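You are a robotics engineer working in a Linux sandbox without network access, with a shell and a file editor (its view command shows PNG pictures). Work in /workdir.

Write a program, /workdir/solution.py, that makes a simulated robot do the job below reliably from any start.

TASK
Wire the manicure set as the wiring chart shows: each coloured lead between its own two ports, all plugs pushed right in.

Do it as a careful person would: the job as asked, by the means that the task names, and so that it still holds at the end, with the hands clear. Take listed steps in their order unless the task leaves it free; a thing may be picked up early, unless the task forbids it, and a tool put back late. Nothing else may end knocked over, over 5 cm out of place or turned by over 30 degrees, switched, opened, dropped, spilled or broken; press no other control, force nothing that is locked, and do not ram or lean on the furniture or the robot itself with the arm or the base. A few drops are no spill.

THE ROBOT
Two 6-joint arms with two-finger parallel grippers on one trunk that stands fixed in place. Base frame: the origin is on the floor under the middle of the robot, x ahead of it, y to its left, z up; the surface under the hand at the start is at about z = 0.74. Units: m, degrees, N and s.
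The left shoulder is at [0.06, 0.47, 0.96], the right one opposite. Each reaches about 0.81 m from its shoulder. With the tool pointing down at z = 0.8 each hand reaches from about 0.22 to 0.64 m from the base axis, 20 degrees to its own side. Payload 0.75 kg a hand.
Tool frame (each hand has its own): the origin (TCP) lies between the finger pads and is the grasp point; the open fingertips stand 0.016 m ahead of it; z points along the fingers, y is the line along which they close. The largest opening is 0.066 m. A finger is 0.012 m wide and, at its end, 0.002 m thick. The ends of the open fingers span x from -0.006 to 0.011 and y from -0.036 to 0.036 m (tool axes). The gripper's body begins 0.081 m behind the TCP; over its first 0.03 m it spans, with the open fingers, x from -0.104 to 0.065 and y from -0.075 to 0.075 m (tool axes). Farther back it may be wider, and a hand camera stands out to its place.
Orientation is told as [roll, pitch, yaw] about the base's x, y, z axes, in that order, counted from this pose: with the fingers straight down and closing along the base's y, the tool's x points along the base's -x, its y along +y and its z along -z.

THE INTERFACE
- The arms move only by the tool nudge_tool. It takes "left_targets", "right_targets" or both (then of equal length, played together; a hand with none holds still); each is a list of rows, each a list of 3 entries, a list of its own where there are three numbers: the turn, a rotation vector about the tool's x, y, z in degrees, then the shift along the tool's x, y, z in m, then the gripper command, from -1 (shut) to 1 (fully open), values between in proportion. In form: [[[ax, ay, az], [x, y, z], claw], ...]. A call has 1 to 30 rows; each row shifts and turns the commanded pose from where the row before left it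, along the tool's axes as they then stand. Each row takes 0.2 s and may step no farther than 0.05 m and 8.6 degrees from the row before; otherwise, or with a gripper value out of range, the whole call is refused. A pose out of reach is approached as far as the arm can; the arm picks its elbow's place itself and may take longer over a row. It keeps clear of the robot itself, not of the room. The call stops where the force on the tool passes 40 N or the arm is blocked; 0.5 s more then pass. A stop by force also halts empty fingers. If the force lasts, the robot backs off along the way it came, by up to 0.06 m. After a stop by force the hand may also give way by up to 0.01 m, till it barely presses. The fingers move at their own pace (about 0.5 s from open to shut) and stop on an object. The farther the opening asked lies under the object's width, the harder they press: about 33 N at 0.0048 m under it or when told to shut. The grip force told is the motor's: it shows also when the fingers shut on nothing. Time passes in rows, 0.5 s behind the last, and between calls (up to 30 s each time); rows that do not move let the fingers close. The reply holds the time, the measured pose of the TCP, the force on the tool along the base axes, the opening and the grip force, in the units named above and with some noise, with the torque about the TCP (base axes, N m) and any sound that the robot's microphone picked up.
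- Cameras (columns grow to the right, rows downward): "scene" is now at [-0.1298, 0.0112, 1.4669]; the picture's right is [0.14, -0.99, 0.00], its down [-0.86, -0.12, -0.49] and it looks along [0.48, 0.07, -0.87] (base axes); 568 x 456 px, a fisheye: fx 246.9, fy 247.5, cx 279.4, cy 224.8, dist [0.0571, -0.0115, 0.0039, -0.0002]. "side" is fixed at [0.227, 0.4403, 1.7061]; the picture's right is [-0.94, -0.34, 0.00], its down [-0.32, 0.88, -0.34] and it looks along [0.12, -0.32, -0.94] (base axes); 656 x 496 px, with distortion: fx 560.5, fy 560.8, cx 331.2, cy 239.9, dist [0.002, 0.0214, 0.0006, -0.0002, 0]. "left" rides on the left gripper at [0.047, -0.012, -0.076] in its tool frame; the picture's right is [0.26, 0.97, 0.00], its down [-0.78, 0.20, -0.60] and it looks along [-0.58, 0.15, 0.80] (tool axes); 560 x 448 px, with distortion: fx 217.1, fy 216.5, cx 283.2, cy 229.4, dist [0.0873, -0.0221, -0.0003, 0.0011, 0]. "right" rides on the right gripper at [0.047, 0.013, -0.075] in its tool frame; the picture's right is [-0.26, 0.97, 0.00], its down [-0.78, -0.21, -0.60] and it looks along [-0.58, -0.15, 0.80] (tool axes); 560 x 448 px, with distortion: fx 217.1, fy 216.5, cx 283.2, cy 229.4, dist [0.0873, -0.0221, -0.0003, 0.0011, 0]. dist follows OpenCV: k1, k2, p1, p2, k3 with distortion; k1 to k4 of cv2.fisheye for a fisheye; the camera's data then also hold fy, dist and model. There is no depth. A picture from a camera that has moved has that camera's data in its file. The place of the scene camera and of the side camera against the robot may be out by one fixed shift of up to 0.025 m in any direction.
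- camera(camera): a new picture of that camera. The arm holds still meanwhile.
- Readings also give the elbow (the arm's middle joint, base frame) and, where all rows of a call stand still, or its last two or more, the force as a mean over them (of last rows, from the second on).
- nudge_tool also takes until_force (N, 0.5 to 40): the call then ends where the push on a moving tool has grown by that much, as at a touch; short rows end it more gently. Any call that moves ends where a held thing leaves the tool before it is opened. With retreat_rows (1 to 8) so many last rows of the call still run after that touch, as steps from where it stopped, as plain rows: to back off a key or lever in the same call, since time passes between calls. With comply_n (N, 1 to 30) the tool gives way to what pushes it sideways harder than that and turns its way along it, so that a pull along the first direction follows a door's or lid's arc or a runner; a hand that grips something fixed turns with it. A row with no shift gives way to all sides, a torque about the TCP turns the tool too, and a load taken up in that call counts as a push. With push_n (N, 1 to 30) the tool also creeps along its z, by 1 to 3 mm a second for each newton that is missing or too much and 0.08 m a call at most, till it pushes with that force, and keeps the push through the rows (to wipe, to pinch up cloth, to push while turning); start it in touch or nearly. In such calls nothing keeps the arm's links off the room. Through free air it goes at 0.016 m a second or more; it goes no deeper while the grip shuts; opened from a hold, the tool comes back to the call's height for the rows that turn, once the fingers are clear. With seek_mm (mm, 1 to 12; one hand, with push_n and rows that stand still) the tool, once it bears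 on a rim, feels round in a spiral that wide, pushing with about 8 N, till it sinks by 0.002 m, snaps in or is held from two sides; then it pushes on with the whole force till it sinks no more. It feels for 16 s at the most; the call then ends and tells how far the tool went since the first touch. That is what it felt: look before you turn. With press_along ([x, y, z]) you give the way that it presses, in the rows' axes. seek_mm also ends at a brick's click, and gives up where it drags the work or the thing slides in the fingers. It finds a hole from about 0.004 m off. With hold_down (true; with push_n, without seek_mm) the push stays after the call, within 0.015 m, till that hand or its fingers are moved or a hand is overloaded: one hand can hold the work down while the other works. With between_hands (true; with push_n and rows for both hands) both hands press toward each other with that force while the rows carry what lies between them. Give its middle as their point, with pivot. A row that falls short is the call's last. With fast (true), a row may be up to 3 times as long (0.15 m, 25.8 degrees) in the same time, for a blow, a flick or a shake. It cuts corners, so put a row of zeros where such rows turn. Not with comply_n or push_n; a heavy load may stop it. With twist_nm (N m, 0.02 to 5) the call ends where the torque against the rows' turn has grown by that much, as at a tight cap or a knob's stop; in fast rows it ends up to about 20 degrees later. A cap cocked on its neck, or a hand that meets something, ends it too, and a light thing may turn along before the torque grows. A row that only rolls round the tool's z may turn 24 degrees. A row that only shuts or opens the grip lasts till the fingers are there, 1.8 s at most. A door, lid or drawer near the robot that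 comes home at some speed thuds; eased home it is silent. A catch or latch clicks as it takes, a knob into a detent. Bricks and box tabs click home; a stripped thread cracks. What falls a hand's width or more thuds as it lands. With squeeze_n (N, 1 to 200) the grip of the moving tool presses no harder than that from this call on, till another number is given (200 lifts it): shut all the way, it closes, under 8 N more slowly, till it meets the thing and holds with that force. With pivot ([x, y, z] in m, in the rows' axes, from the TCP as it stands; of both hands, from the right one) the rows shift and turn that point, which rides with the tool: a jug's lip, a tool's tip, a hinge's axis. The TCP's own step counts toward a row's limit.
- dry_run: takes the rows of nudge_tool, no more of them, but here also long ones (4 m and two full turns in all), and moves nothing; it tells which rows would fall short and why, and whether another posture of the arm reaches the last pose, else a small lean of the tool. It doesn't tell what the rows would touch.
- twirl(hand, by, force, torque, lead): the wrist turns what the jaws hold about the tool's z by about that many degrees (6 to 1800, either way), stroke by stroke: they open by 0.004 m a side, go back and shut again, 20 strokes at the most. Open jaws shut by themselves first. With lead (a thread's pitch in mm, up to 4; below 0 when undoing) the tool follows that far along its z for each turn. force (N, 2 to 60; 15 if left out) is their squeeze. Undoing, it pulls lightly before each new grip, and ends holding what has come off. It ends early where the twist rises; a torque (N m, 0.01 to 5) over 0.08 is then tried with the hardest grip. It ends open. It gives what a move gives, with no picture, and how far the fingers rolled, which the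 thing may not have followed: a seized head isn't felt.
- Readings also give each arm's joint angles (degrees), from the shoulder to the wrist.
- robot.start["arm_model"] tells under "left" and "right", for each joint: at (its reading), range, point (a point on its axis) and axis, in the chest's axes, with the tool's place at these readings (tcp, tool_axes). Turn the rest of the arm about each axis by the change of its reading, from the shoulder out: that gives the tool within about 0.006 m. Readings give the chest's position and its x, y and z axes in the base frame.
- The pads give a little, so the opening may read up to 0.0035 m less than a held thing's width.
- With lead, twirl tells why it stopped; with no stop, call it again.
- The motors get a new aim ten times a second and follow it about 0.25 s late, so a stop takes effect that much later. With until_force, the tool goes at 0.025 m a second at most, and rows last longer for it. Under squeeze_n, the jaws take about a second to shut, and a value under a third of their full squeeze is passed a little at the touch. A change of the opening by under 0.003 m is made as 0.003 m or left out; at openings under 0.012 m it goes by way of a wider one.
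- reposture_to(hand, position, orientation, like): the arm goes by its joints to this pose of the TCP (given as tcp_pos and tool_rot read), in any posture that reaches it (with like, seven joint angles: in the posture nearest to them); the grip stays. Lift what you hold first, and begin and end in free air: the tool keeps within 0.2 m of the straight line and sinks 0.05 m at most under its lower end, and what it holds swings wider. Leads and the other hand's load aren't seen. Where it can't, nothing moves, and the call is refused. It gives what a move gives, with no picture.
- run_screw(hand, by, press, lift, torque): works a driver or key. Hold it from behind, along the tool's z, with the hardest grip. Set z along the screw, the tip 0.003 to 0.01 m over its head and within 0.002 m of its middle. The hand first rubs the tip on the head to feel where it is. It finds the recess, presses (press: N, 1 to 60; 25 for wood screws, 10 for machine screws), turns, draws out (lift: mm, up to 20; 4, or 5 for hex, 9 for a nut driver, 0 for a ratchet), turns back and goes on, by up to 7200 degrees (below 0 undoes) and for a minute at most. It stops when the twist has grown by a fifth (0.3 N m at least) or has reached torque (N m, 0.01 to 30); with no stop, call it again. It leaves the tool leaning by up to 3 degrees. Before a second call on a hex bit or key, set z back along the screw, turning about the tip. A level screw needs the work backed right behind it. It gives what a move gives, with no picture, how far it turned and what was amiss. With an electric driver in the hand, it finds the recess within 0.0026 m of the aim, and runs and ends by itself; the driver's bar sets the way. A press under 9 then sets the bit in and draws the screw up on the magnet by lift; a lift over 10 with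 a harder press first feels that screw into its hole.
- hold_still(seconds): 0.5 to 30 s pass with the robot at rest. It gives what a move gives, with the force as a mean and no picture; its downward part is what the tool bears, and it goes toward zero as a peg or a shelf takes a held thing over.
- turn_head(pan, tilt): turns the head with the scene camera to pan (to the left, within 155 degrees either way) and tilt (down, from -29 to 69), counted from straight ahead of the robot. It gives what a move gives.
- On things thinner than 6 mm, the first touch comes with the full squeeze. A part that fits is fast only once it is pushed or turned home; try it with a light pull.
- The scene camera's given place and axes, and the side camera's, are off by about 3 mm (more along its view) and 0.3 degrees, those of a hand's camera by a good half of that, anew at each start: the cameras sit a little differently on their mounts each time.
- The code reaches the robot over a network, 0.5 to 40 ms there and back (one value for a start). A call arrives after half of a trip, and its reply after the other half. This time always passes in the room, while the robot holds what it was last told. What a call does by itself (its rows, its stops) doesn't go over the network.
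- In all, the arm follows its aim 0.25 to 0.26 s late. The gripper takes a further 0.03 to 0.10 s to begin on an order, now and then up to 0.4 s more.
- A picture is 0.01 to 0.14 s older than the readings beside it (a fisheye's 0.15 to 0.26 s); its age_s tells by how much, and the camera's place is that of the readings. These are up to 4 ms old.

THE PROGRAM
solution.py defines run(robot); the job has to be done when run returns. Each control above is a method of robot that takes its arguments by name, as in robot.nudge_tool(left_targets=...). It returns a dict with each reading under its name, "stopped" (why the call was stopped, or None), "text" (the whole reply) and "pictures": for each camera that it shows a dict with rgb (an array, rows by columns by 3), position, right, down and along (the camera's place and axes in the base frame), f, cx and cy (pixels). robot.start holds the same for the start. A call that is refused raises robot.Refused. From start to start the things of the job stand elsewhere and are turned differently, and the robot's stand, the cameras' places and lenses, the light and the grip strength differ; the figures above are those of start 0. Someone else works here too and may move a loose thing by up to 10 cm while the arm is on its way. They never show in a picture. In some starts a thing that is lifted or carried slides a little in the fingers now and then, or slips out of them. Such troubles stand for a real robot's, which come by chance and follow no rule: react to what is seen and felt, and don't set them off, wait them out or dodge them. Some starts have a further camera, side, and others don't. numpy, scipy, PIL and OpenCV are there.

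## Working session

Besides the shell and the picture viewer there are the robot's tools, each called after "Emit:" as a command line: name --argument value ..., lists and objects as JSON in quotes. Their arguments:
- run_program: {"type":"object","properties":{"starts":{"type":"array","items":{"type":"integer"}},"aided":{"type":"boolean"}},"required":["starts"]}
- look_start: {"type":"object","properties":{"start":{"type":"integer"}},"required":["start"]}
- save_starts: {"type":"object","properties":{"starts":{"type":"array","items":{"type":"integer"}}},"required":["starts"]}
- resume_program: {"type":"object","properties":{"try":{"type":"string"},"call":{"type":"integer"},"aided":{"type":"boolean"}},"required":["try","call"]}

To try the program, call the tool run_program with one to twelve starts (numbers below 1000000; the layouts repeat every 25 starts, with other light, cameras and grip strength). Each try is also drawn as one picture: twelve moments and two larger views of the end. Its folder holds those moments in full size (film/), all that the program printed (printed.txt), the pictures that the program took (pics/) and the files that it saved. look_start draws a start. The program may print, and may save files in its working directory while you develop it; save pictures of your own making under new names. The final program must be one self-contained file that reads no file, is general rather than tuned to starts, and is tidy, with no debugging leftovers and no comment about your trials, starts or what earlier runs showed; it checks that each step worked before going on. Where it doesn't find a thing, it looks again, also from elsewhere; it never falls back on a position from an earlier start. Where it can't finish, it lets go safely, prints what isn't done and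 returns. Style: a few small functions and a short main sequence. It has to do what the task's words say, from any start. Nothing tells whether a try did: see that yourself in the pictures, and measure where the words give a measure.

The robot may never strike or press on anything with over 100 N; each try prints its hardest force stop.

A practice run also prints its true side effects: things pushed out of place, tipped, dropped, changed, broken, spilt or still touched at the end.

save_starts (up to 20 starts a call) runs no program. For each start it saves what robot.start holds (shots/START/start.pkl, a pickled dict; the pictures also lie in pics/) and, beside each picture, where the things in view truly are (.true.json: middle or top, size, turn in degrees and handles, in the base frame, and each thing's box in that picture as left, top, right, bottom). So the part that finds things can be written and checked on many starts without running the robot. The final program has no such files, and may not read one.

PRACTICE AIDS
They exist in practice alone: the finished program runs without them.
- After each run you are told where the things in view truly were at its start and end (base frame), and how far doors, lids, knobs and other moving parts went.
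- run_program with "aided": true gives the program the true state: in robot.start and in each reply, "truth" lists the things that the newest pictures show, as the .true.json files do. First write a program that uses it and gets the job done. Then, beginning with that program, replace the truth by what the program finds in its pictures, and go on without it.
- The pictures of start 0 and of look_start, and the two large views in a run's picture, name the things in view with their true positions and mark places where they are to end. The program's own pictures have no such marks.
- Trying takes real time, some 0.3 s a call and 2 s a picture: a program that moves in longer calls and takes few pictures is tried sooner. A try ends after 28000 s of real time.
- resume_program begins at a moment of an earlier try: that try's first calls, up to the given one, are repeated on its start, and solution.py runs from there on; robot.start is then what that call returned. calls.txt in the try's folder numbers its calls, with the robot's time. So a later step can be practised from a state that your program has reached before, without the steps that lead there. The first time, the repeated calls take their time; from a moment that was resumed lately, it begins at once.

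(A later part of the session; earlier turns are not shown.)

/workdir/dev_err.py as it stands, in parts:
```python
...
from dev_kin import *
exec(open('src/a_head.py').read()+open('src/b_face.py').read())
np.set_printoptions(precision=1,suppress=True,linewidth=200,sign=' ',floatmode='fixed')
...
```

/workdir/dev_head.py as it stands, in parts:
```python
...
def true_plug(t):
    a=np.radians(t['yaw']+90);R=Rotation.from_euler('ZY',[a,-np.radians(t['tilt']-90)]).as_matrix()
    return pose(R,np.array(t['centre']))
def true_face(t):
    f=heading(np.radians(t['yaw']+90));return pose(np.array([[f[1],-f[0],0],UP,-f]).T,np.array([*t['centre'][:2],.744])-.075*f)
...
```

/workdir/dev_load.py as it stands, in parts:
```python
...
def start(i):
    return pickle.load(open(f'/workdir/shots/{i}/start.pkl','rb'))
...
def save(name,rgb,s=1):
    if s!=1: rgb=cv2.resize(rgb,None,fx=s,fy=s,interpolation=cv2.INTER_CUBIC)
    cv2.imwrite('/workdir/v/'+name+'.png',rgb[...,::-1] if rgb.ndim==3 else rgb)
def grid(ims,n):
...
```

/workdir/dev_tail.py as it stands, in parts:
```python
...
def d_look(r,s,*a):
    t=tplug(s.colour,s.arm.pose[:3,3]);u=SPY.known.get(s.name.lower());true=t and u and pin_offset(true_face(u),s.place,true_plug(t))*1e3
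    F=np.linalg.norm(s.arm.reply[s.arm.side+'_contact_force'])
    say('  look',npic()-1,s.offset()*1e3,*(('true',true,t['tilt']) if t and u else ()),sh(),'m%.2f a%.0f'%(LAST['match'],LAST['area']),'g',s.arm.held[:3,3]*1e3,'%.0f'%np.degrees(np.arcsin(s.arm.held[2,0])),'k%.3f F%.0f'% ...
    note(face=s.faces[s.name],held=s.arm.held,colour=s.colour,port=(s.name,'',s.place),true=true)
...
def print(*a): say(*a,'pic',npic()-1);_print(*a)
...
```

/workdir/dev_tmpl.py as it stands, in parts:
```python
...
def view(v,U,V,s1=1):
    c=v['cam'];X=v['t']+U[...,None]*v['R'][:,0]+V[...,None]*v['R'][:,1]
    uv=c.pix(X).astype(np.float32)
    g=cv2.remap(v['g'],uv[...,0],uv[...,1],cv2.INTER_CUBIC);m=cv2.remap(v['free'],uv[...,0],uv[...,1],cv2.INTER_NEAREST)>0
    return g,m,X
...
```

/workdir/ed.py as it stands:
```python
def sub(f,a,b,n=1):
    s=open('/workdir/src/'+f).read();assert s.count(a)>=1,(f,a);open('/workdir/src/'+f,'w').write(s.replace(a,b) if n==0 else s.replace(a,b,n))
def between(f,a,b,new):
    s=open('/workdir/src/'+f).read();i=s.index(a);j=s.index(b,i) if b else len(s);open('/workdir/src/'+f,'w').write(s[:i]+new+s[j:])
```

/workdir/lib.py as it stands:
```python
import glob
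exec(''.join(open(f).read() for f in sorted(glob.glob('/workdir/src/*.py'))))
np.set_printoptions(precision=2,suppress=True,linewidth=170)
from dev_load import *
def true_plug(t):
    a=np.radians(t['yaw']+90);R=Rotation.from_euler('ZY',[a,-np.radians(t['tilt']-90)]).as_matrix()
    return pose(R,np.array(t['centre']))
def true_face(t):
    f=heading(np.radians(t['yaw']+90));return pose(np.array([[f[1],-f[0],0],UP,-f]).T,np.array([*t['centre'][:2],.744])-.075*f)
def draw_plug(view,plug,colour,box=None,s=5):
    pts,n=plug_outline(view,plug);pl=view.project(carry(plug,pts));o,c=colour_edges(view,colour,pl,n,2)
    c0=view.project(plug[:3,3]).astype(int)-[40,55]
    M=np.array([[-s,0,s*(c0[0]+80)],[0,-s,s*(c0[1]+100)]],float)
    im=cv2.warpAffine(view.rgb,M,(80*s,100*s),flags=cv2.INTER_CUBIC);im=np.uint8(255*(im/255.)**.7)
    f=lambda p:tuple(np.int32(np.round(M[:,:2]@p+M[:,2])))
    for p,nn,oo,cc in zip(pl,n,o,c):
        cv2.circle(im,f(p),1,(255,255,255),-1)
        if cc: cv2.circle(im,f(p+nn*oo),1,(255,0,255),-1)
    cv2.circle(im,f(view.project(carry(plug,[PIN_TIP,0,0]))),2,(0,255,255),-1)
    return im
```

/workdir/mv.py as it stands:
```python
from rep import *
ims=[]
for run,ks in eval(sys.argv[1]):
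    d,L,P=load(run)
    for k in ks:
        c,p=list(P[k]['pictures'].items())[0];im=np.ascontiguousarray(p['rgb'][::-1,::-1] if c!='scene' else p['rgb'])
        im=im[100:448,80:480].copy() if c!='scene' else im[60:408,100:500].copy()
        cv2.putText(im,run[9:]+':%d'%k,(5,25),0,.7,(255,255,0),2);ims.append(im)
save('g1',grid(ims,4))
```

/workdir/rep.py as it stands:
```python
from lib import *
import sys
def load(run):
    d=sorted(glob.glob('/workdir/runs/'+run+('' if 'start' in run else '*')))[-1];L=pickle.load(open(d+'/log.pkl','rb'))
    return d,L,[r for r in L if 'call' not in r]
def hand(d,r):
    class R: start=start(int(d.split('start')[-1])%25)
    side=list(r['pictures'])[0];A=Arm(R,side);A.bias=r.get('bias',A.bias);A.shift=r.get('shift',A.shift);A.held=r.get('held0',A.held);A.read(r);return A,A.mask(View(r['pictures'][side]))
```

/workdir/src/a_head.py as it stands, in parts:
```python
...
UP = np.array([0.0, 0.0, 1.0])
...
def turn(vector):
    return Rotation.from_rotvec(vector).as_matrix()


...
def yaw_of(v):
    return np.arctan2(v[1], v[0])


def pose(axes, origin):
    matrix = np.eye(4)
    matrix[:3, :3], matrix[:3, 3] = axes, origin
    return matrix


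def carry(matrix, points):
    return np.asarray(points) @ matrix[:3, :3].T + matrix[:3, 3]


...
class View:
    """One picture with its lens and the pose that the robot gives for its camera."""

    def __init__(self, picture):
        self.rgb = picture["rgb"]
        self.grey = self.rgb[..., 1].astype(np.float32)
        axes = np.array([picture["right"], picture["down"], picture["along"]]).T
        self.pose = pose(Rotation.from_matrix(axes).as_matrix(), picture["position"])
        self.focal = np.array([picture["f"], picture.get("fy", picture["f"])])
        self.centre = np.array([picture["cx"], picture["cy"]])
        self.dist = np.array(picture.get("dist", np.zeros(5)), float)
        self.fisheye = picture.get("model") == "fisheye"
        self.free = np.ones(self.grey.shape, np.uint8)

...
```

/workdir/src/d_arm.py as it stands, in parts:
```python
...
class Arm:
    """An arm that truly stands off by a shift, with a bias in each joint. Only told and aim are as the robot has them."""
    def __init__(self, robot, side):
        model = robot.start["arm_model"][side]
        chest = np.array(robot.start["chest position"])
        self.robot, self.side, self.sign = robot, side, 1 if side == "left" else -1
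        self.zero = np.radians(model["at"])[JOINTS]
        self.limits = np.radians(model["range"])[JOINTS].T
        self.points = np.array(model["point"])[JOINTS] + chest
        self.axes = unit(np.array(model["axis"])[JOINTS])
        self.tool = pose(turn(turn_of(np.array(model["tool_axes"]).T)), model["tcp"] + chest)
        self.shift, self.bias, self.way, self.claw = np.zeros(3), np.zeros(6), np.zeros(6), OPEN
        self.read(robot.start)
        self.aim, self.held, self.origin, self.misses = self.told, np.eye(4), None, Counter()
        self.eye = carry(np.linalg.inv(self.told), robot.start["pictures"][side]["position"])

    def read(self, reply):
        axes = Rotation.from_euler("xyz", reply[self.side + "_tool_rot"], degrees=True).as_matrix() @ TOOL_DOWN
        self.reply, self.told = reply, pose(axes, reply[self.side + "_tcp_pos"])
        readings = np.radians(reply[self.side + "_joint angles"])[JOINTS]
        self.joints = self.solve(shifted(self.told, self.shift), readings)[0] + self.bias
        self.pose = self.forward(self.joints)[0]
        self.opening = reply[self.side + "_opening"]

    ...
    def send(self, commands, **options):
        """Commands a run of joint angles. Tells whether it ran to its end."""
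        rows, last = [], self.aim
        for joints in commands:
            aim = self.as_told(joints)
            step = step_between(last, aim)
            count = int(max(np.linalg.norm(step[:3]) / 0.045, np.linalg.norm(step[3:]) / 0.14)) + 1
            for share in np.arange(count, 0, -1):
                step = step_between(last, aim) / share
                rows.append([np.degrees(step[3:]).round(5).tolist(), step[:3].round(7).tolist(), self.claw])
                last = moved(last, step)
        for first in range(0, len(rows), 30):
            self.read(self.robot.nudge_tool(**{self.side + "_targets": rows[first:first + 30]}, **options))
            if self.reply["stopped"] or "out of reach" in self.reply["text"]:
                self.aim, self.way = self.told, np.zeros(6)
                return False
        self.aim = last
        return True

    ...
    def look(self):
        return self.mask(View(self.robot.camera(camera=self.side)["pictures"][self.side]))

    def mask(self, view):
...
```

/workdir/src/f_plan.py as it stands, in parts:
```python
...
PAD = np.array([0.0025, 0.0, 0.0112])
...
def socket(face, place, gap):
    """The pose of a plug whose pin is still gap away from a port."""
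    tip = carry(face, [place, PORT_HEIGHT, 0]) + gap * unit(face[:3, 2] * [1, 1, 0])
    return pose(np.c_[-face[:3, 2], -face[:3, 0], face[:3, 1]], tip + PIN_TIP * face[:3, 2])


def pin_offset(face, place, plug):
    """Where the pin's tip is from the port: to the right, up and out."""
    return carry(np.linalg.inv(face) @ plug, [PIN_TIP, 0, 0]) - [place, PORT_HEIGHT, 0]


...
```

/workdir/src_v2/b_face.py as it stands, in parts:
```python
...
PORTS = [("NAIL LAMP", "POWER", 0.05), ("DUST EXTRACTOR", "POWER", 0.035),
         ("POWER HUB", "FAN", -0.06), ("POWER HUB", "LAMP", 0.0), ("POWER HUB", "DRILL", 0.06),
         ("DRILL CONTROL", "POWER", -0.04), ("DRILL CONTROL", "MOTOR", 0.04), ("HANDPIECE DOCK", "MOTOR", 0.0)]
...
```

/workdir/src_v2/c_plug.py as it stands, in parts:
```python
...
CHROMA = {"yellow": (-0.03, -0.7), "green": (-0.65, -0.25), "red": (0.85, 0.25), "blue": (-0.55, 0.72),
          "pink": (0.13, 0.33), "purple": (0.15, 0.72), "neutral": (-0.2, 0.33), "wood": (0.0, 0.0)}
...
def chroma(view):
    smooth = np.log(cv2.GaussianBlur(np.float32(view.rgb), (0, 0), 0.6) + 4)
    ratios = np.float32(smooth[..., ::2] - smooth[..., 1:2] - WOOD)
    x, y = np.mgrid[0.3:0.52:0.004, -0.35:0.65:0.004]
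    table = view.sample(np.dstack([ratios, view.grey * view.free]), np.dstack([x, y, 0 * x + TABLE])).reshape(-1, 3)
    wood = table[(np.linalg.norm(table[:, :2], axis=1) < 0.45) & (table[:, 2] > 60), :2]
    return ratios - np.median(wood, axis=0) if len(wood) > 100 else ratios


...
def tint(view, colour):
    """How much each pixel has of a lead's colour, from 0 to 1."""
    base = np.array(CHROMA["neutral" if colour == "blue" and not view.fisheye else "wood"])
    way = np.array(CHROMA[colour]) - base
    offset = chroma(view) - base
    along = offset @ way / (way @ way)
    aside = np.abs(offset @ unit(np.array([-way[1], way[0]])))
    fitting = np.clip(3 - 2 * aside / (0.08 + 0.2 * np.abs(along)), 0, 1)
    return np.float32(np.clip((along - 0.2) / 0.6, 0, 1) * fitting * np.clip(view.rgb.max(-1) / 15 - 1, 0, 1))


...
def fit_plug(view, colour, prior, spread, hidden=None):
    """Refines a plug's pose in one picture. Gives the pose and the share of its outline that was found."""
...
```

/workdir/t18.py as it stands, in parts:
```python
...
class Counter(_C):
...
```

View /workdir/v/g1.png

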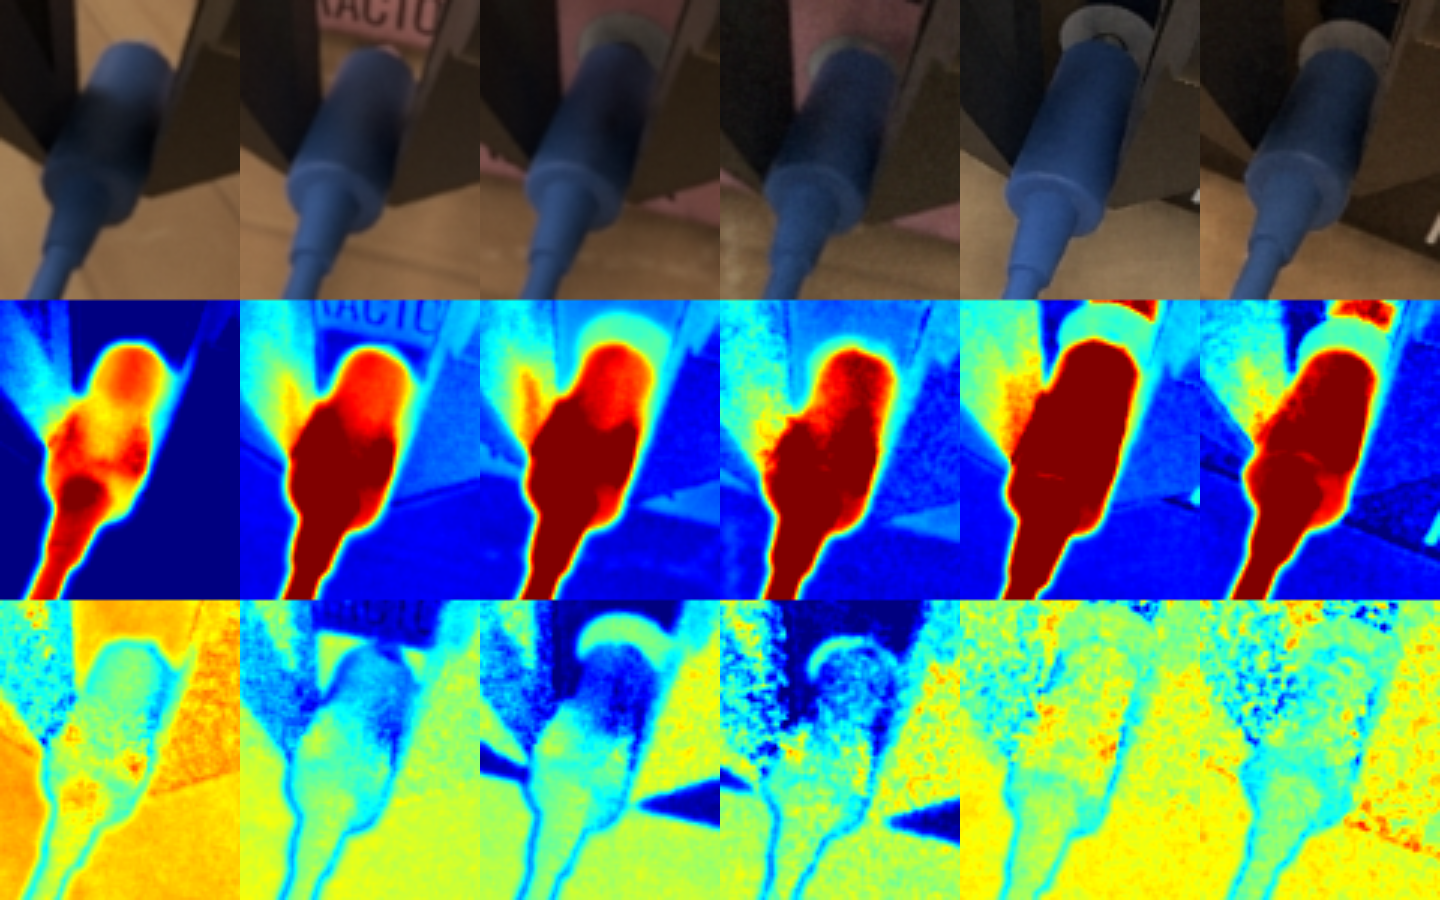

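```bash
cd /workdir && cp -r src src_v3 && python3 - <<'E'
from ed import *
sub('a_head.py','''    """One picture with its lens and the pose that the robot gives for its camera."""

    def __init__(self, picture):
        self.rgb = picture["rgb"]
''','''    """One picture with its lens, its camera's pose, and the colour casts that this camera has shown so far."""

    def __init__(self, picture, casts=None):
        self.rgb, self.casts = picture["rgb"], [] if casts is None else casts
''')
sub('c_plug.py','''    return ratios - np.median(wood, axis=0) if len(wood) > 100 else ratios
''','''    if len(wood) > 100:
        view.casts.append(np.median(wood, axis=0))
    return ratios - np.median(view.casts, axis=0) if view.casts else ratios
''')
sub('c_plug.py','''    base = np.array(CHROMA["neutral" if colour == "blue" and not view.fisheye else "wood"])
    way = np.array(CHROMA[colour]) - base
    offset = chroma(view) - base
''','''    base, slack = ("neutral", 0.45) if colour == "blue" and not view.fisheye else ("wood", 0.2)
    way, offset = np.subtract(CHROMA[colour], CHROMA[base]), chroma(view) - CHROMA[base]
''')
sub('c_plug.py','(0.08 + 0.2 * np.abs(along))','(0.08 + slack * np.abs(along))')
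sub('d_arm.py','''self.aim, self.held, self.origin, self.misses = self.told, np.eye(4), None, Counter()''','''self.aim, self.held, self.origin, self.misses, self.casts = self.told, np.eye(4), None, Counter(), []''')
sub('d_arm.py','["pictures"][self.side]))','["pictures"][self.side], self.casts))')
E
cat > t7.py <<'E'
import sys,glob,pickle
src=sys.argv[1]
exec(''.join(open(f).read() for f in sorted(glob.glob('/workdir/'+src+'/*.py'))))
from dev_load import *
np.set_printoptions(precision=2,suppress=True,linewidth=170)
res={}
for d in sorted(glob.glob('runs/021_*')):
    L=pickle.load(open(d+'/log.pkl','rb'));P=[r for r in L if 'call' not in r]
    class R: start=start(int(d.split('start')[-1])%25)
    arms={s:Arm(R,s) for s in('left','right')}
    for k,r in enumerate(P):
        side=list(r['pictures'])[0]
        if side=='scene':continue
        A=arms[side];A.bias=r['bias'];A.shift=r['shift'];A.held=r['held0'];A.read(r)
        v=A.mask(View(r['pictures'][side],A.casts) if src=='src' else View(r['pictures'][side]));chroma(v)
        if r.get('true') is not None and 'held' in r and 0<r['true'][2]<15:
            def bf(points): return (points[:, 0] > -0.006) & (points[:, 1] * A.sign < -0.003)
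            p,s=fit_plug(v,r['colour'],A.pose@A.held,[0.004, 0.002, 0.003, 0.01, 0.12, 0.02],bf)
            res.setdefault((r['colour'],r['port'][0][:5]),[]).append(np.r_[s,pin_offset(r['face'],r['port'][2],p)*1e3-r['true']])
for k,e in sorted(res.items()):
    e=np.array(e);print(k,len(e),'share',e[:,0].mean().round(2),e[:,0].min().round(2),'err',e[:,1:].mean(0),e[:,1:].std(0))
E
(python3 t7.py src_v3 > o1.txt &  python3 t7.py src > o2.txt; wait); cat o1.txt; echo; cat o2.txt
```

```text
('blue', 'DUST ') 26 share 0.51 0.29 err [0.33 0.13 0.41] [1.29 1.22 1.92]
('blue', 'POWER') 17 share 0.56 0.51 err [-0.27 -0.7  -1.02] [0.44 0.42 0.55]
('green', 'DRILL') 24 share 0.53 0.47 err [-0.09 -0.34 -0.55] [0.51 0.37 0.55]
('green', 'HANDP') 24 share 0.55 0.52 err [ 0.02 -0.19 -0.61] [0.38 0.37 0.88]
('red', 'DRILL') 24 share 0.52 0.47 err [-0.19 -0.43 -1.22] [0.57 0.43 0.96]
('red', 'POWER') 18 share 0.57 0.54 err [ 0.06 -1.34 -2.1 ] [0.65 0.7  0.74]
('yellow', 'NAIL ') 18 share 0.47 0.4 err [-0.29  0.19 -0.1 ] [0.46 0.39 0.73]
('yellow', 'POWER') 18 share 0.49 0.43 err [-0.18 -0.62 -1.03] [0.61 0.29 0.49]

('blue', 'DUST ') 26 share 0.53 0.3 err [0.34 0.14 0.4 ] [1.28 1.19 1.93]
('blue', 'POWER') 17 share 0.56 0.51 err [-0.27 -0.7  -1.01] [0.44 0.43 0.57]
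('green', 'DRILL') 24 share 0.53 0.47 err [-0.1  -0.33 -0.56] [0.51 0.37 0.54]
('green', 'HANDP') 24 share 0.55 0.52 err [ 0.01 -0.19 -0.61] [0.38 0.37 0.87]
('red', 'DRILL') 24 share 0.52 0.47 err [-0.17 -0.43 -1.23] [0.57 0.43 0.97]
('red', 'POWER') 18 share 0.57 0.54 err [ 0.06 -1.34 -2.1 ] [0.65 0.69 0.73]
('yellow', 'NAIL ') 18 share 0.47 0.4 err [-0.29  0.2  -0.06] [0.46 0.39 0.74]
('yellow', 'POWER') 18 share 0.48 0.43 err [-0.17 -0.64 -1.04] [0.61 0.31 0.53]
```

```bash
cd /workdir && cat > t8.py <<'E'
from rep import *
import re
for d in sorted(glob.glob('runs/021_*')):
    d,L,P=load(d[5:])
    for k,r in enumerate(P):
        if 'plug' in r and 'plug' in P[k-1] and 'plug' not in P[k+1]:
            A,v=hand(d,r);c=r['colour'];ts=[t for t in r['truth'] if t['name']==c+' plug'];t=min(ts,key=lambda t:np.linalg.norm(t['centre']-r['plug'][:3,3]))
            if abs(t['centre'][2]-.747)>.001 or c=='green':
                out=[]
                for sz,sp in((.002,.04),(.01,.15)):
                    rough=pose(turn(UP*yaw_of(r['plug'][:3,0])),np.r_[r['plug'][:2,3],.747]);p,s=fit_plug(v,c,rough,[.01,.01,sz,.01,sp,.15]);out+=['z%.1f p%.0f s%.2f'%(p[2,3]*1e3-747,np.degrees(p[2,0]),s)]
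                n=P[k+1];ts=[t for t in n['truth'] if t['name']==c+' plug']
                print(d[-7:],k,c,'true z %.1f tilt %.0f yaw %.0f'%(t['centre'][2]*1e3-747,90-t['tilt'],t['yaw']+90),*out)
E
python3 t8.py; python3 mv.py "[('021_start12',[117,118,119,124]),('021_start2',[112,113,114,119])]"
```

```text
_start0 108 green true z 0.0 tilt 0 yaw -7 z0.5 p-0 s0.65 z1.7 p-2 s0.64
_start0 138 green true z 0.0 tilt 0 yaw 55 z-1.0 p-0 s0.77 z-1.3 p0 s0.77
_start1 42 blue true z 33.0 tilt 0 yaw 2 z0.7 p1 s0.33 z10.9 p7 s0.42
_start1 47 blue true z 33.0 tilt 0 yaw 2 z0.6 p1 s0.36 z8.5 p4 s0.39
_start1 121 green true z 0.0 tilt 0 yaw 11 z0.4 p-1 s0.60 z0.8 p-2 s0.59
_start1 136 green true z 0.0 tilt 0 yaw 71 z-1.9 p-0 s0.78 z-2.6 p0 s0.78
start12 103 green true z 0.0 tilt 2 yaw 21 z-1.2 p-1 s0.78 z-1.4 p-1 s0.78
start12 118 green true z 0.0 tilt 0 yaw 72 z0.4 p0 s0.62 z0.5 p-0 s0.62
start12 123 green true z 0.0 tilt 0 yaw 87 z0.4 p1 s0.67 z0.4 p1 s0.68
_start2 99 green true z 0.0 tilt 0 yaw -3 z-2.3 p-0 s0.78 z-2.8 p-0 s0.78
_start2 113 green true z 2.0 tilt 9 yaw 92 z-2.0 p-2 s0.67 z-2.7 p-6 s0.68
_start2 118 green true z 7.0 tilt 3 yaw 91 z2.6 p0 s0.71 z3.4 p-0 s0.69
_start3 101 green true z 0.0 tilt 0 yaw -22 z-0.4 p-0 s0.78 z-0.3 p-0 s0.78
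_start3 106 green true z 0.0 tilt 0 yaw -10 z-0.4 p-0 s0.77 z-0.3 p-0 s0.78
_start3 122 green true z 0.0 tilt 0 yaw 63 z-0.8 p-0 s0.78 z-0.7 p-1 s0.78
_start8 122 green true z 1.0 tilt 2 yaw 2 z-1.1 p-1 s0.57 z-0.9 p-3 s0.57
_start8 136 green true z 0.0 tilt 0 yaw 76 z-2.1 p-0 s0.74 z-3.0 p1 s0.74
```

View /workdir/v/g1.png

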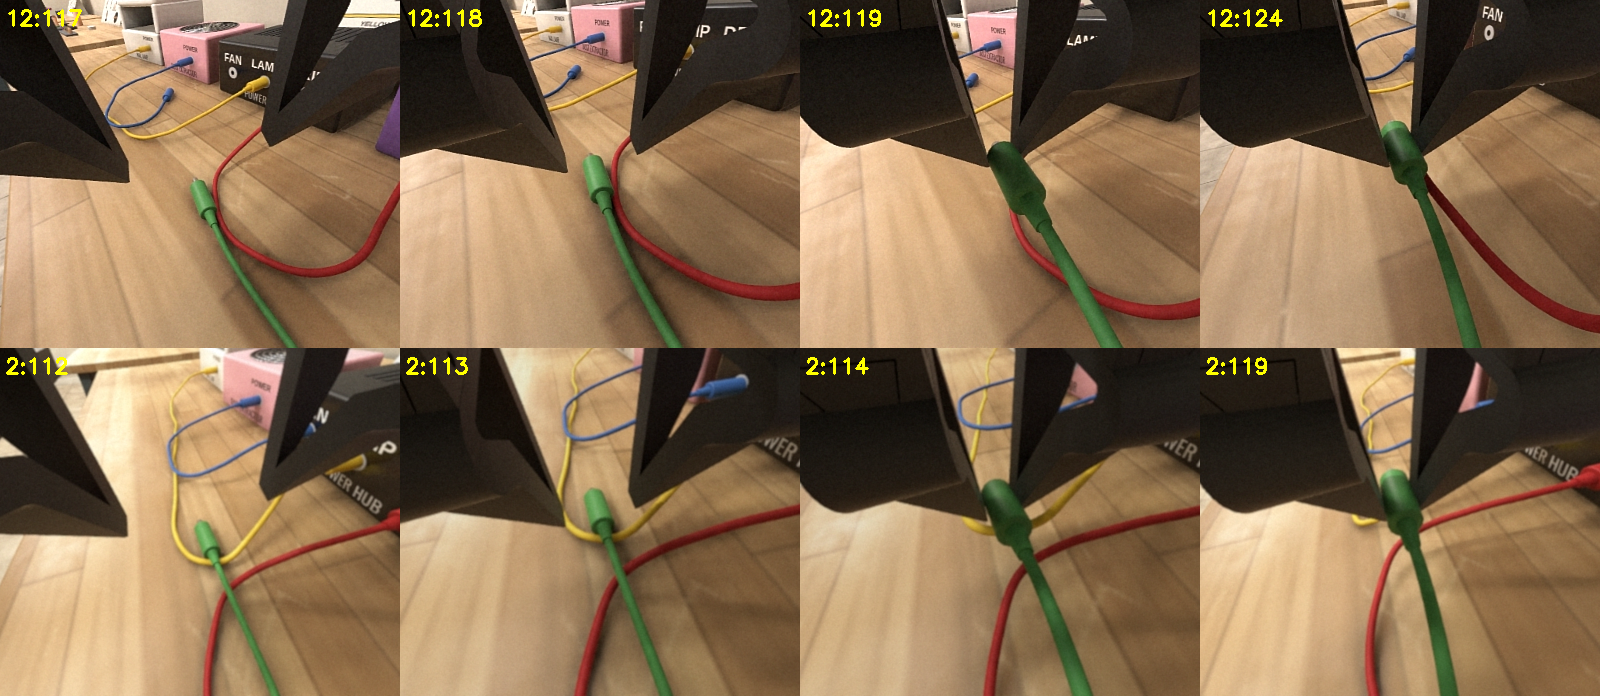

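```bash
cd /workdir && cat > t9.py <<'E'
from rep import *
for run,k in eval(sys.argv[1]):
    d,L,P=load(run);r=P[k];A,v=hand(d,r);plug=r['plug'];i=[id(x) for x in L].index(id(r));print(run,k)
    for x in L[i+1:i+12]:
        if 'call' not in x:break
        A.read(x);rows=x['call'][1][A.side+'_targets']
        print('  ',len(rows),rows[-1][2],'pad in plug',carry(np.linalg.inv(plug),carry(A.pose,PAD))*1e3,'F',np.array(x[A.side+'_contact_force']),x[A.side+'_opening'],x['stopped'],x.get('heard') or '')
    for q in (r,P[k+1]):
        t=min([t for t in q['truth'] if t['name']==r['colour']+' plug'],key=lambda t:np.linalg.norm(t['centre']-plug[:3,3]));print('   true',t['centre'],t['yaw']+90,t['tilt'])
E
python3 t9.py "[('021_start12',118),('021_start12',123),('021_start2',113),('021_start2',71),('021_start2',85)]"
```

```text
021_start12 118
   3 -1.0 pad in plug [-24.15   1.    40.53] F [ 8.9 13.  -0.5] 0.0 None 
   5 -1.0 pad in plug [-4.96  0.38 28.22] F [-16.  -23.3   3. ] 0.0 None 
   2 -1.0 pad in plug [-2.52 -0.31 16.56] F [-10.9 -13.8   5. ] 0.0 None 
   3 -0.34 pad in plug [-2.61  0.23 16.65] F [ -6.9 -10.1  -0.8] 0.0221 None 
   2 -0.34 pad in plug [-2.74  0.58  5.37] F [-2.5 -4.5 11.8] 0.0219 None 
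   3 0.0 pad in plug [-2.12  2.57  5.57] F [-3.3 -4.2  3.9] 0.0324 None 
   1 0.0 pad in plug [-0.07  0.93  5.25] F [-16.3 -22.4  13. ] 0.0322 None 
   3 -1.0 pad in plug [ 0.95 -2.59  6.13] F [-0.6 -2.9  2.8] 0.0129 None 
   3 -1.0 pad in plug [-21.8   -1.03  50.64] F [14.4 20.7 -6.1] 0.0129 None 
   true [0.416, 0.087, 0.747] 72.0 90
   true [0.409, 0.054, 0.793] 77.0 88
021_start12 123
   3 -1.0 pad in plug [-19.83   8.03  36.33] F [ 6.2  8.  -0.3] 0.0 None 
   4 -1.0 pad in plug [-4.47 -0.66 28.45] F [-18.3 -24.3   3. ] 0.0 None 
   2 -1.0 pad in plug [-3.36  1.74 15.76] F [8.5 7.6 6.8] 0.0 None 
   3 -0.34 pad in plug [-2.87  2.16 16.85] F [ 4.5  7.  -1.2] 0.0221 None 
   2 -0.34 pad in plug [-1.89 -0.19  2.14] F [-15.3 -19.6   6.2] 0.0223 None 
   3 0.0 pad in plug [-1.75 -1.79  2.53] F [12.8 15.7 -0.3] 0.0329 None 
   1 0.0 pad in plug [-2.82 -0.78  2.36] F [-10.9 -13.9   7.3] 0.0327 None 
   3 -1.0 pad in plug [-1.28  2.85  2.23] F [0.9 2.6 0.7] 0.0129 None 
   3 -1.0 pad in plug [-22.41   3.89  50.44] F [15.5 22.1 -6.7] 0.0129 None 
   true [0.41, 0.067, 0.747] 87.0 90
   true [0.408, 0.046, 0.795] 88.0 88
021_start2 113
   3 -1.0 pad in plug [-24.85   3.01  36.74] F [ 6.5  7.3 -0.6] 0.0 None 
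   4 -1.0 pad in plug [-5.54 -0.94 26.97] F [ -9.  -14.1   2.1] 0.0 None 
   2 -1.0 pad in plug [-6.19 -3.56 18.55] F [11.1 11.9  7.3] 0.0 None 
   3 -0.34 pad in plug [-6.74 -2.19 19.94] F [-1.6 -3.4  1.6] 0.0221 None 
   3 -0.34 pad in plug [ 1.74 -4.19 19.08] F [-13.3 -23.9  18.4] 0.0224 None 
   3 0.0 pad in plug [ 1.57 -1.51  9.62] F [ 7.5 10.1  3.3] 0.0333 None 
   1 0.0 pad in plug [ 1.5  -1.83  8.44] F [10.1 15.8 21. ] 0.0337 None 
   3 -1.0 pad in plug [1.1  1.89 6.78] F [-3.4 -4.3  9. ] 0.0126 None 
   3 -1.0 pad in plug [-24.36   8.18  42.25] F [14.  20.3 -7.2] 0.0126 None 
   true [0.39, 0.046, 0.749] 92.0 81
   true [0.385, 0.018, 0.788] 98.0 78
021_start2 71
   3 0.0 pad in plug [-11.13  -1.02  13.14] F [ -8.9 -11.3   4.9] 0.033 None 
   2 0.0 pad in plug [-5.91  1.98  6.31] F [-19.8 -20.5  22.9] 0.0323 None 
   3 0.0 pad in plug [-5.28  2.31  6.52] F [0.5 1.6 1.9] 0.033 None 
   1 0.0 pad in plug [-2.82  2.34  6.39] F [-21.6 -20.3  27.2] 0.034 None 
   3 -1.0 pad in plug [-1.3  -2.34  6.65] F [-0.6 -0.8 -1.2] 0.0258 stopped in row 2 (right hand): the force on the tool passed its limit at 47 N (the readings are from after the stop); the commanded pose is now the measured one 
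   2 -1.0 pad in plug [-1.14 -2.5   6.66] F [-2.3 -2.   1.5] 0.0126 None 
   3 -1.0 pad in plug [-25.58  -5.28  60.43] F [ 9.4 12.  -7.2] 0.0126 None 
   true [0.42, -0.061, 0.747] 20.0 90
   true [0.4, -0.074, 0.802] 18.0 90
021_start2 85
   4 0.0 pad in plug [-7.46 -2.45 15.08] F [-10.6 -10.2   5.1] 0.0326 None 
   2 0.0 pad in plug [-5.47  0.43  5.9 ] F [-23.9 -18.4  21.4] 0.0347 None 
   3 0.0 pad in plug [-5.58  0.23  6.1 ] F [-2.9 -0.3  9.8] 0.0343 None 
   1 0.0 pad in plug [-5.24  0.83  5.89] F [-21.2 -13.6  28.7] 0.0354 None 
   3 -1.0 pad in plug [-4.15  2.37  6.55] F [ 2.8  3.9 -0.2] 0.0224 stopped in row 2 (right hand): the force on the tool passed its limit at 41 N (the readings are from after the stop); the commanded pose is now the measured one 
   2 -1.0 pad in plug [-4.12  2.04  6.56] F [0.8 1.  1.4] 0.0126 None 
   3 -1.0 pad in plug [-24.71  -0.8   60.39] F [10.9 11.8 -6.3] 0.0126 None 
   true [0.457, -0.16, 0.747] -25.0 90
   true [0.438, -0.151, 0.802] -24.0 91
```

```bash
cd /workdir && python3 - <<'E'
import re,glob,numpy as np
pre=[];post=[]
for f in sorted(glob.glob('runs/021_*/dev.txt')):
    L=open(f).read().split('\n')
    for i,l in enumerate(L):
        if l.startswith('  push') and 'true' in L[i-1]:
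            m=re.search(r'\[(.*?)\] true \[(.*?)\]',L[i-1]);e,t=[float(x.split()[2]) for x in m.groups()]
            (post if '(True' in l else pre).append((t,e))
print('pre',np.array(sorted(pre))[:,0]);print('post',np.array(sorted(post))[:,0])
E
cat > t10.py <<'E'
from rep import *
ims=[]
for d in sorted(glob.glob('runs/021_*')):
    d,L,P=load(d[5:]);out=[]
    for k,r in enumerate(P):
        if r['tag']=='inspect' and 'port' in r and 'held' not in r:
            A,v=hand(d,r);c=r['colour'];face=r['face'];place=r['port'][2]
            fits = [fit_plug(v, c, socket(face, place, gap), [0.004, 0.0004, 0.0004, 0.01, 0.03, 0.03]) for gap in (-0.01, -0.003)]
            p,s=max(fits,key=lambda f:f[1]);dep=-pin_offset(face,place,p)[2]*1e3
            if s>.3 and dep<8.6:
                t=min([t for t in r['truth'] if t['name']==c+' plug'],key=lambda t:np.linalg.norm(t['centre']-p[:3,3]));u=[t for t in r['truth'] if t['name']==r['port'][0].lower()]
                print(d[-7:],k,A.side,r['port'][0][:5],c,'%.1f'%dep,'s%.2f'%s,pin_offset(face,place,p)*1e3,u and pin_offset(true_face(u[0]),place,true_plug(t))*1e3,'eye',carry(np.linalg.inv(socket(face,place,-.01)),v.pose[:3,3])*1e3)
                ims.append(draw_plug(v,p,c,s=4))
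save('g1',grid(ims[:10],5))
E
python3 t10.py
```

```text
pre [-11.  -11.   -7.3  -6.8  -6.8  -6.8  -6.6  -6.4  -6.   -6.   -6.   -5.9
  -5.9  -5.9  -5.7  -5.7  -5.6  -5.6  -5.6  -5.5  -5.4  -5.3  -5.   -4.9
  -4.8  -4.8  -4.7  -4.7  -4.4  -4.4  -4.4  -4.3  -4.3  -4.2  -4.1  -4.
  -4.   -4.   -4.   -4.   -3.9  -3.9  -3.9  -3.4  -3.3  -3.2  -3.   -3.
  -3.   -3.   -3.   -3.   -3.   -3.   -3.   -3.   -3.   -3.   -3.   -3.
  -3.   -2.9  -2.9  -2.9  -2.7  -2.7  -2.7  -2.7  -2.7  -2.7  -2.5  -2.3
  -2.3  -2.1  -2.   -2.   -2.   -2.   -2.   -1.9  -1.9  -1.6  -0.8   0.2
   0.7]
post [-10.3 -10.2 -10.  -10.  -10.  -10.  -10.  -10.  -10.  -10.  -10.  -10.
 -10.  -10.  -10.  -10.  -10.  -10.   -9.9  -9.9  -9.8  -9.8  -9.7  -9.7
  -9.6  -9.6  -9.6  -9.5  -9.5  -9.5  -9.5  -9.4  -9.4  -9.3  -9.3  -9.3
  -9.2  -9.   -9.   -9.   -9.   -9.   -8.9  -8.9  -8.9  -8.9  -8.9  -8.8
  -7.6]
_start0 159 right DRILL red 8.1 s0.77 [-0.34 -0.33 -8.12] [-1.    0.42 -8.69] eye [-143.66   -1.14  131.57]
_start1 155 right HANDP green 8.5 s0.78 [-0.01 -0.08 -8.5 ] [ 0.21 -0.16 -9.62] eye [-141.13   14.71  135.78]
start12 158 left POWER red 7.9 s0.78 [-0.19 -0.68 -7.9 ] [ 0.16  0.42 -8.98] eye [-132.81   10.8   140.39]
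start12 163 left POWER red 8.1 s0.77 [-0.46 -0.8  -8.14] [ 0.16  0.42 -8.98] eye [-142.69  -27.16  131.52]
start12 169 left POWER red 7.7 s0.78 [-0.23 -0.57 -7.73] [ 0.16  0.42 -8.98] eye [-134.14   13.58  137.39]
start12 177 left POWER red 7.9 s0.77 [-0.41 -0.83 -7.92] [ 0.16  0.42 -8.98] eye [-140.13  -22.42  132.07]
_start2 130 left NAIL  yellow 8.3 s0.75 [-0.38 -0.22 -8.28] [ 0.33  0.42 -7.94] eye [-133.22  -18.49  136.3 ]
_start2 133 left POWER yellow 8.2 s0.77 [-0.29 -0.29 -8.25] [-0.26  0.42 -7.96] eye [-133.57   13.19  131.21]
_start3 139 right DRILL red 8.3 s0.78 [-0.49 -0.47 -8.27] [ 0.63  0.   -7.38] eye [-137.64   -0.18  135.  ]
_start3 162 right DRILL red 8.2 s0.77 [-0.34 -0.5  -8.24] [-0.36  0.   -7.52] eye [-140.73   -8.05  132.55]
_start8 99 right POWER red 8.3 s0.76 [-0.47 -0.43 -8.31] [-0.51 -0.16 -8.96] eye [-134.97  -20.73  135.13]
_start8 160 left POWER red 8.4 s0.75 [-0.1  -0.37 -8.44] [-0.09  0.42 -9.  ] eye [-131.12   25.4   128.54]
```

View /workdir/v/g1.png

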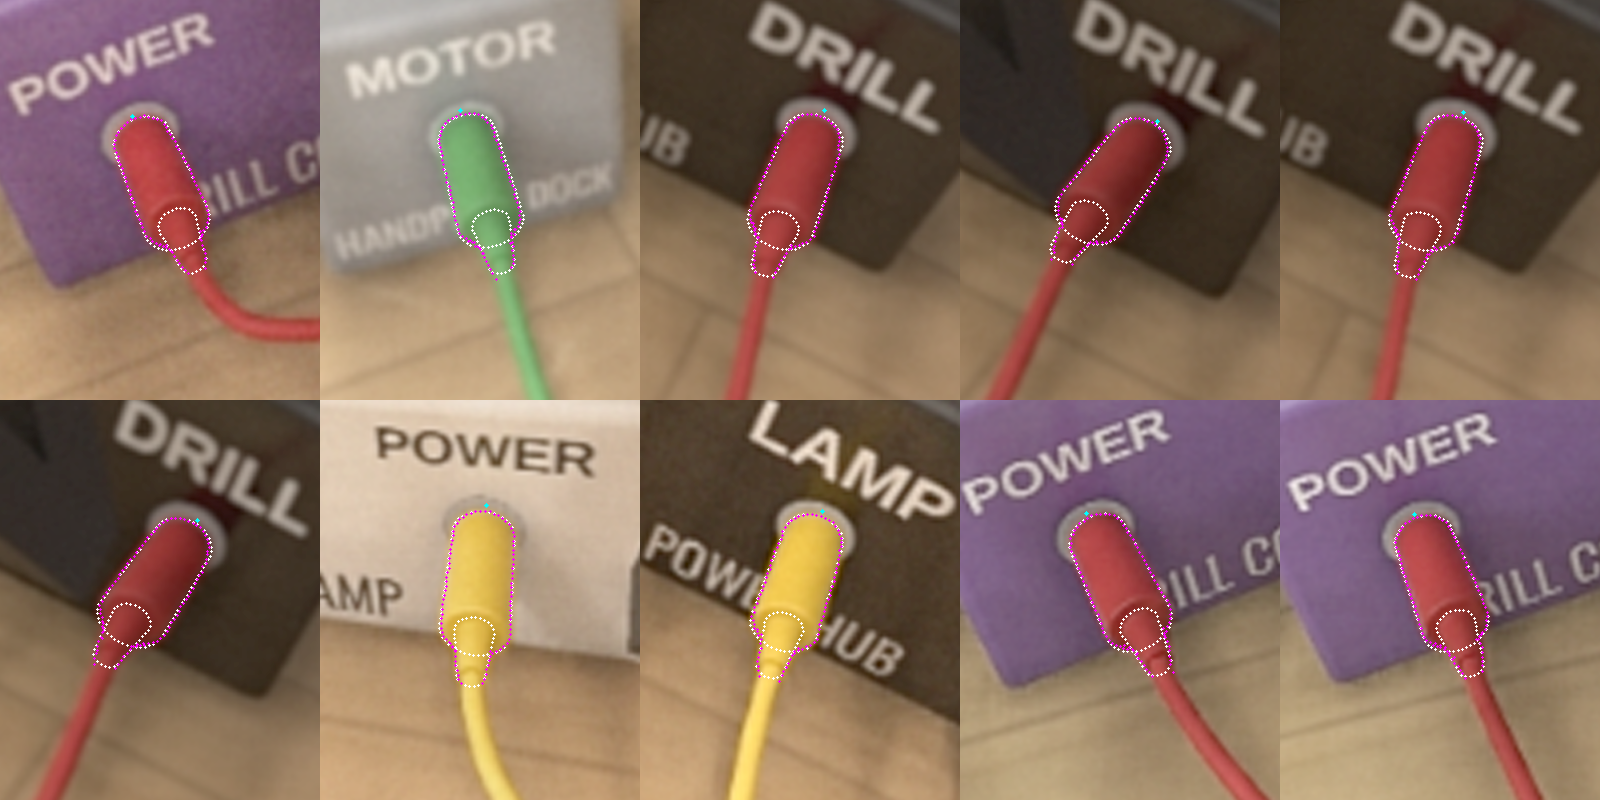

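```bash
cd /workdir && cat > t11.py <<'E'
from rep import *
for d in sorted(glob.glob('runs/021_*')):
    d,L,P=load(d[5:]);out={};U={}
    for k,r in enumerate(P):
        U.update({t['name']:t for t in r['truth'] or []})
        if r['tag']=='inspect' and 'port' in r and 'held' not in r:
            A,v=hand(d,r);c=r['colour'];face=r['face'];place=r['port'][2]
            fits = [fit_plug(v, c, socket(face, place, gap), [0.004, 0.0004, 0.0004, 0.01, 0.03, 0.03]) for gap in (-0.01, -0.003)]
            p,s=max(fits,key=lambda f:f[1]);dep=-pin_offset(face,place,p)[2]*1e3
            if s>.3:
                t=min([t for t in r['truth'] if t['name']==c+' plug'],key=lambda t:np.linalg.norm(t['centre']-p[:3,3]))
                out.setdefault(PORTS.index(r['port']),[]).append('%.1f/%.1f'%(dep,-pin_offset(true_face(U[r['port'][0].lower()]),place,true_plug(t))[2]*1e3))
    print(d[-7:],' | '.join('%d: '%i+' '.join(o) for i,o in sorted(out.items())))
E
python3 t11.py; grep -h -i -E "snap|pop|click" runs/021_start3/dev.txt | cut -c1-120 | head -30
```

```text
_start0 0: 9.5/10.0 9.7/10.0 | 1: 9.6/9.4 10.3/9.4 | 2: 9.3/9.8 9.5/9.0 | 3: 9.8/9.0 9.9/10.0 | 4: 9.8/10.0 9.6/10.0 | 5: 10.5/8.9 8.1/8.7 | 6: 10.1/9.3 10.0/9.3 | 7: 10.4/9.0 10.1/9.0
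_start1 0: 10.1/10.3 9.9/10.3 | 1: 9.7/9.0 9.7/9.0 | 2: 9.8/9.0 9.5/8.9 | 3: 10.0/9.9 9.7/9.6 | 4: 9.4/9.5 9.1/9.2 | 5: 10.0/8.9 9.1/9.0 | 6: 9.7/9.0 9.6/9.0 | 7: 8.9/9.6 8.5/9.6
start12 0: 10.3/9.4 10.2/9.4 10.3/9.4 10.5/9.4 | 1: 9.6/9.0 9.5/9.0 9.6/9.0 9.5/9.0 | 2: 9.0/10.0 9.0/10.0 9.1/10.0 9.0/10.0 | 3: 9.9/10.0 9.5/10.0 9.5/10.0 9.3/10.0 | 4: 9.1/10.0 7.9/9.0 8.1/9.0 7.7/9.0 7.9/9.0 9.5/10.0 9.7/10.0 | 5: 10.1/8.6 9.7/9.0 9.8/9.0 9.6/9.0 | 6: 10.5/10.0 10.4/10.0 10.9/10.0 10.3/10.0 | 7: 9.6/9.6 9.5/9.6 9.6/9.6 9.6/9.6
_start2 0: 10.0/10.0 8.3/7.9 | 1: 10.0/9.3 10.4/9.3 | 2: 9.4/10.0 9.4/10.0 | 3: 10.1/10.0 8.2/8.0 | 4: 9.4/9.0 9.8/9.0 | 5: 9.7/10.0 9.6/10.0 | 6: 10.7/10.0 9.9/10.0 | 7: 9.8/9.7 9.3/9.7
_start3 0: 9.6/9.4 9.7/9.3 9.5/9.3 | 1: 10.2/8.9 9.7/8.9 10.0/8.9 | 2: 9.6/10.0 9.7/9.9 9.7/9.7 | 3: 9.7/9.9 9.6/9.6 9.6/10.5 | 4: 10.0/9.8 10.1/10.3 10.1/10.3 | 5: 10.2/9.6 8.3/7.4 8.2/7.5 | 6: 10.0/9.6 10.1/9.6 10.5/9.6 | 7: 9.9/9.0 9.9/9.0 9.9/9.0
_start8 0: 10.1/9.4 10.3/9.4 | 1: 9.3/9.7 9.4/9.7 | 2: 9.2/9.9 9.7/8.9 | 3: 9.9/10.0 9.7/10.0 | 4: 8.3/9.0 8.4/9.0 | 5: 9.5/9.5 9.3/9.0 | 6: 10.4/10.0 10.2/10.0 | 7: 9.7/8.9 9.7/9.0
   ! 68 ['heard: snap']
   ! 114 ['heard: snap']
   ! 164 ['heard: snap']
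   ! 214 ['heard: snap']
   ! 260 ['heard: snap']
   ! 307 ['heard: snap']
   ! 330 ['heard: pop']
   ! 383 ['heard: snap']
   ! 428 ['heard: snap', 'stopped in row 1 (right hand): the force on the tool passed its limit ']
   ! 494 ['heard: snap', 'stopped in row 1 (left hand): the force on the tool passed its limit a']
```

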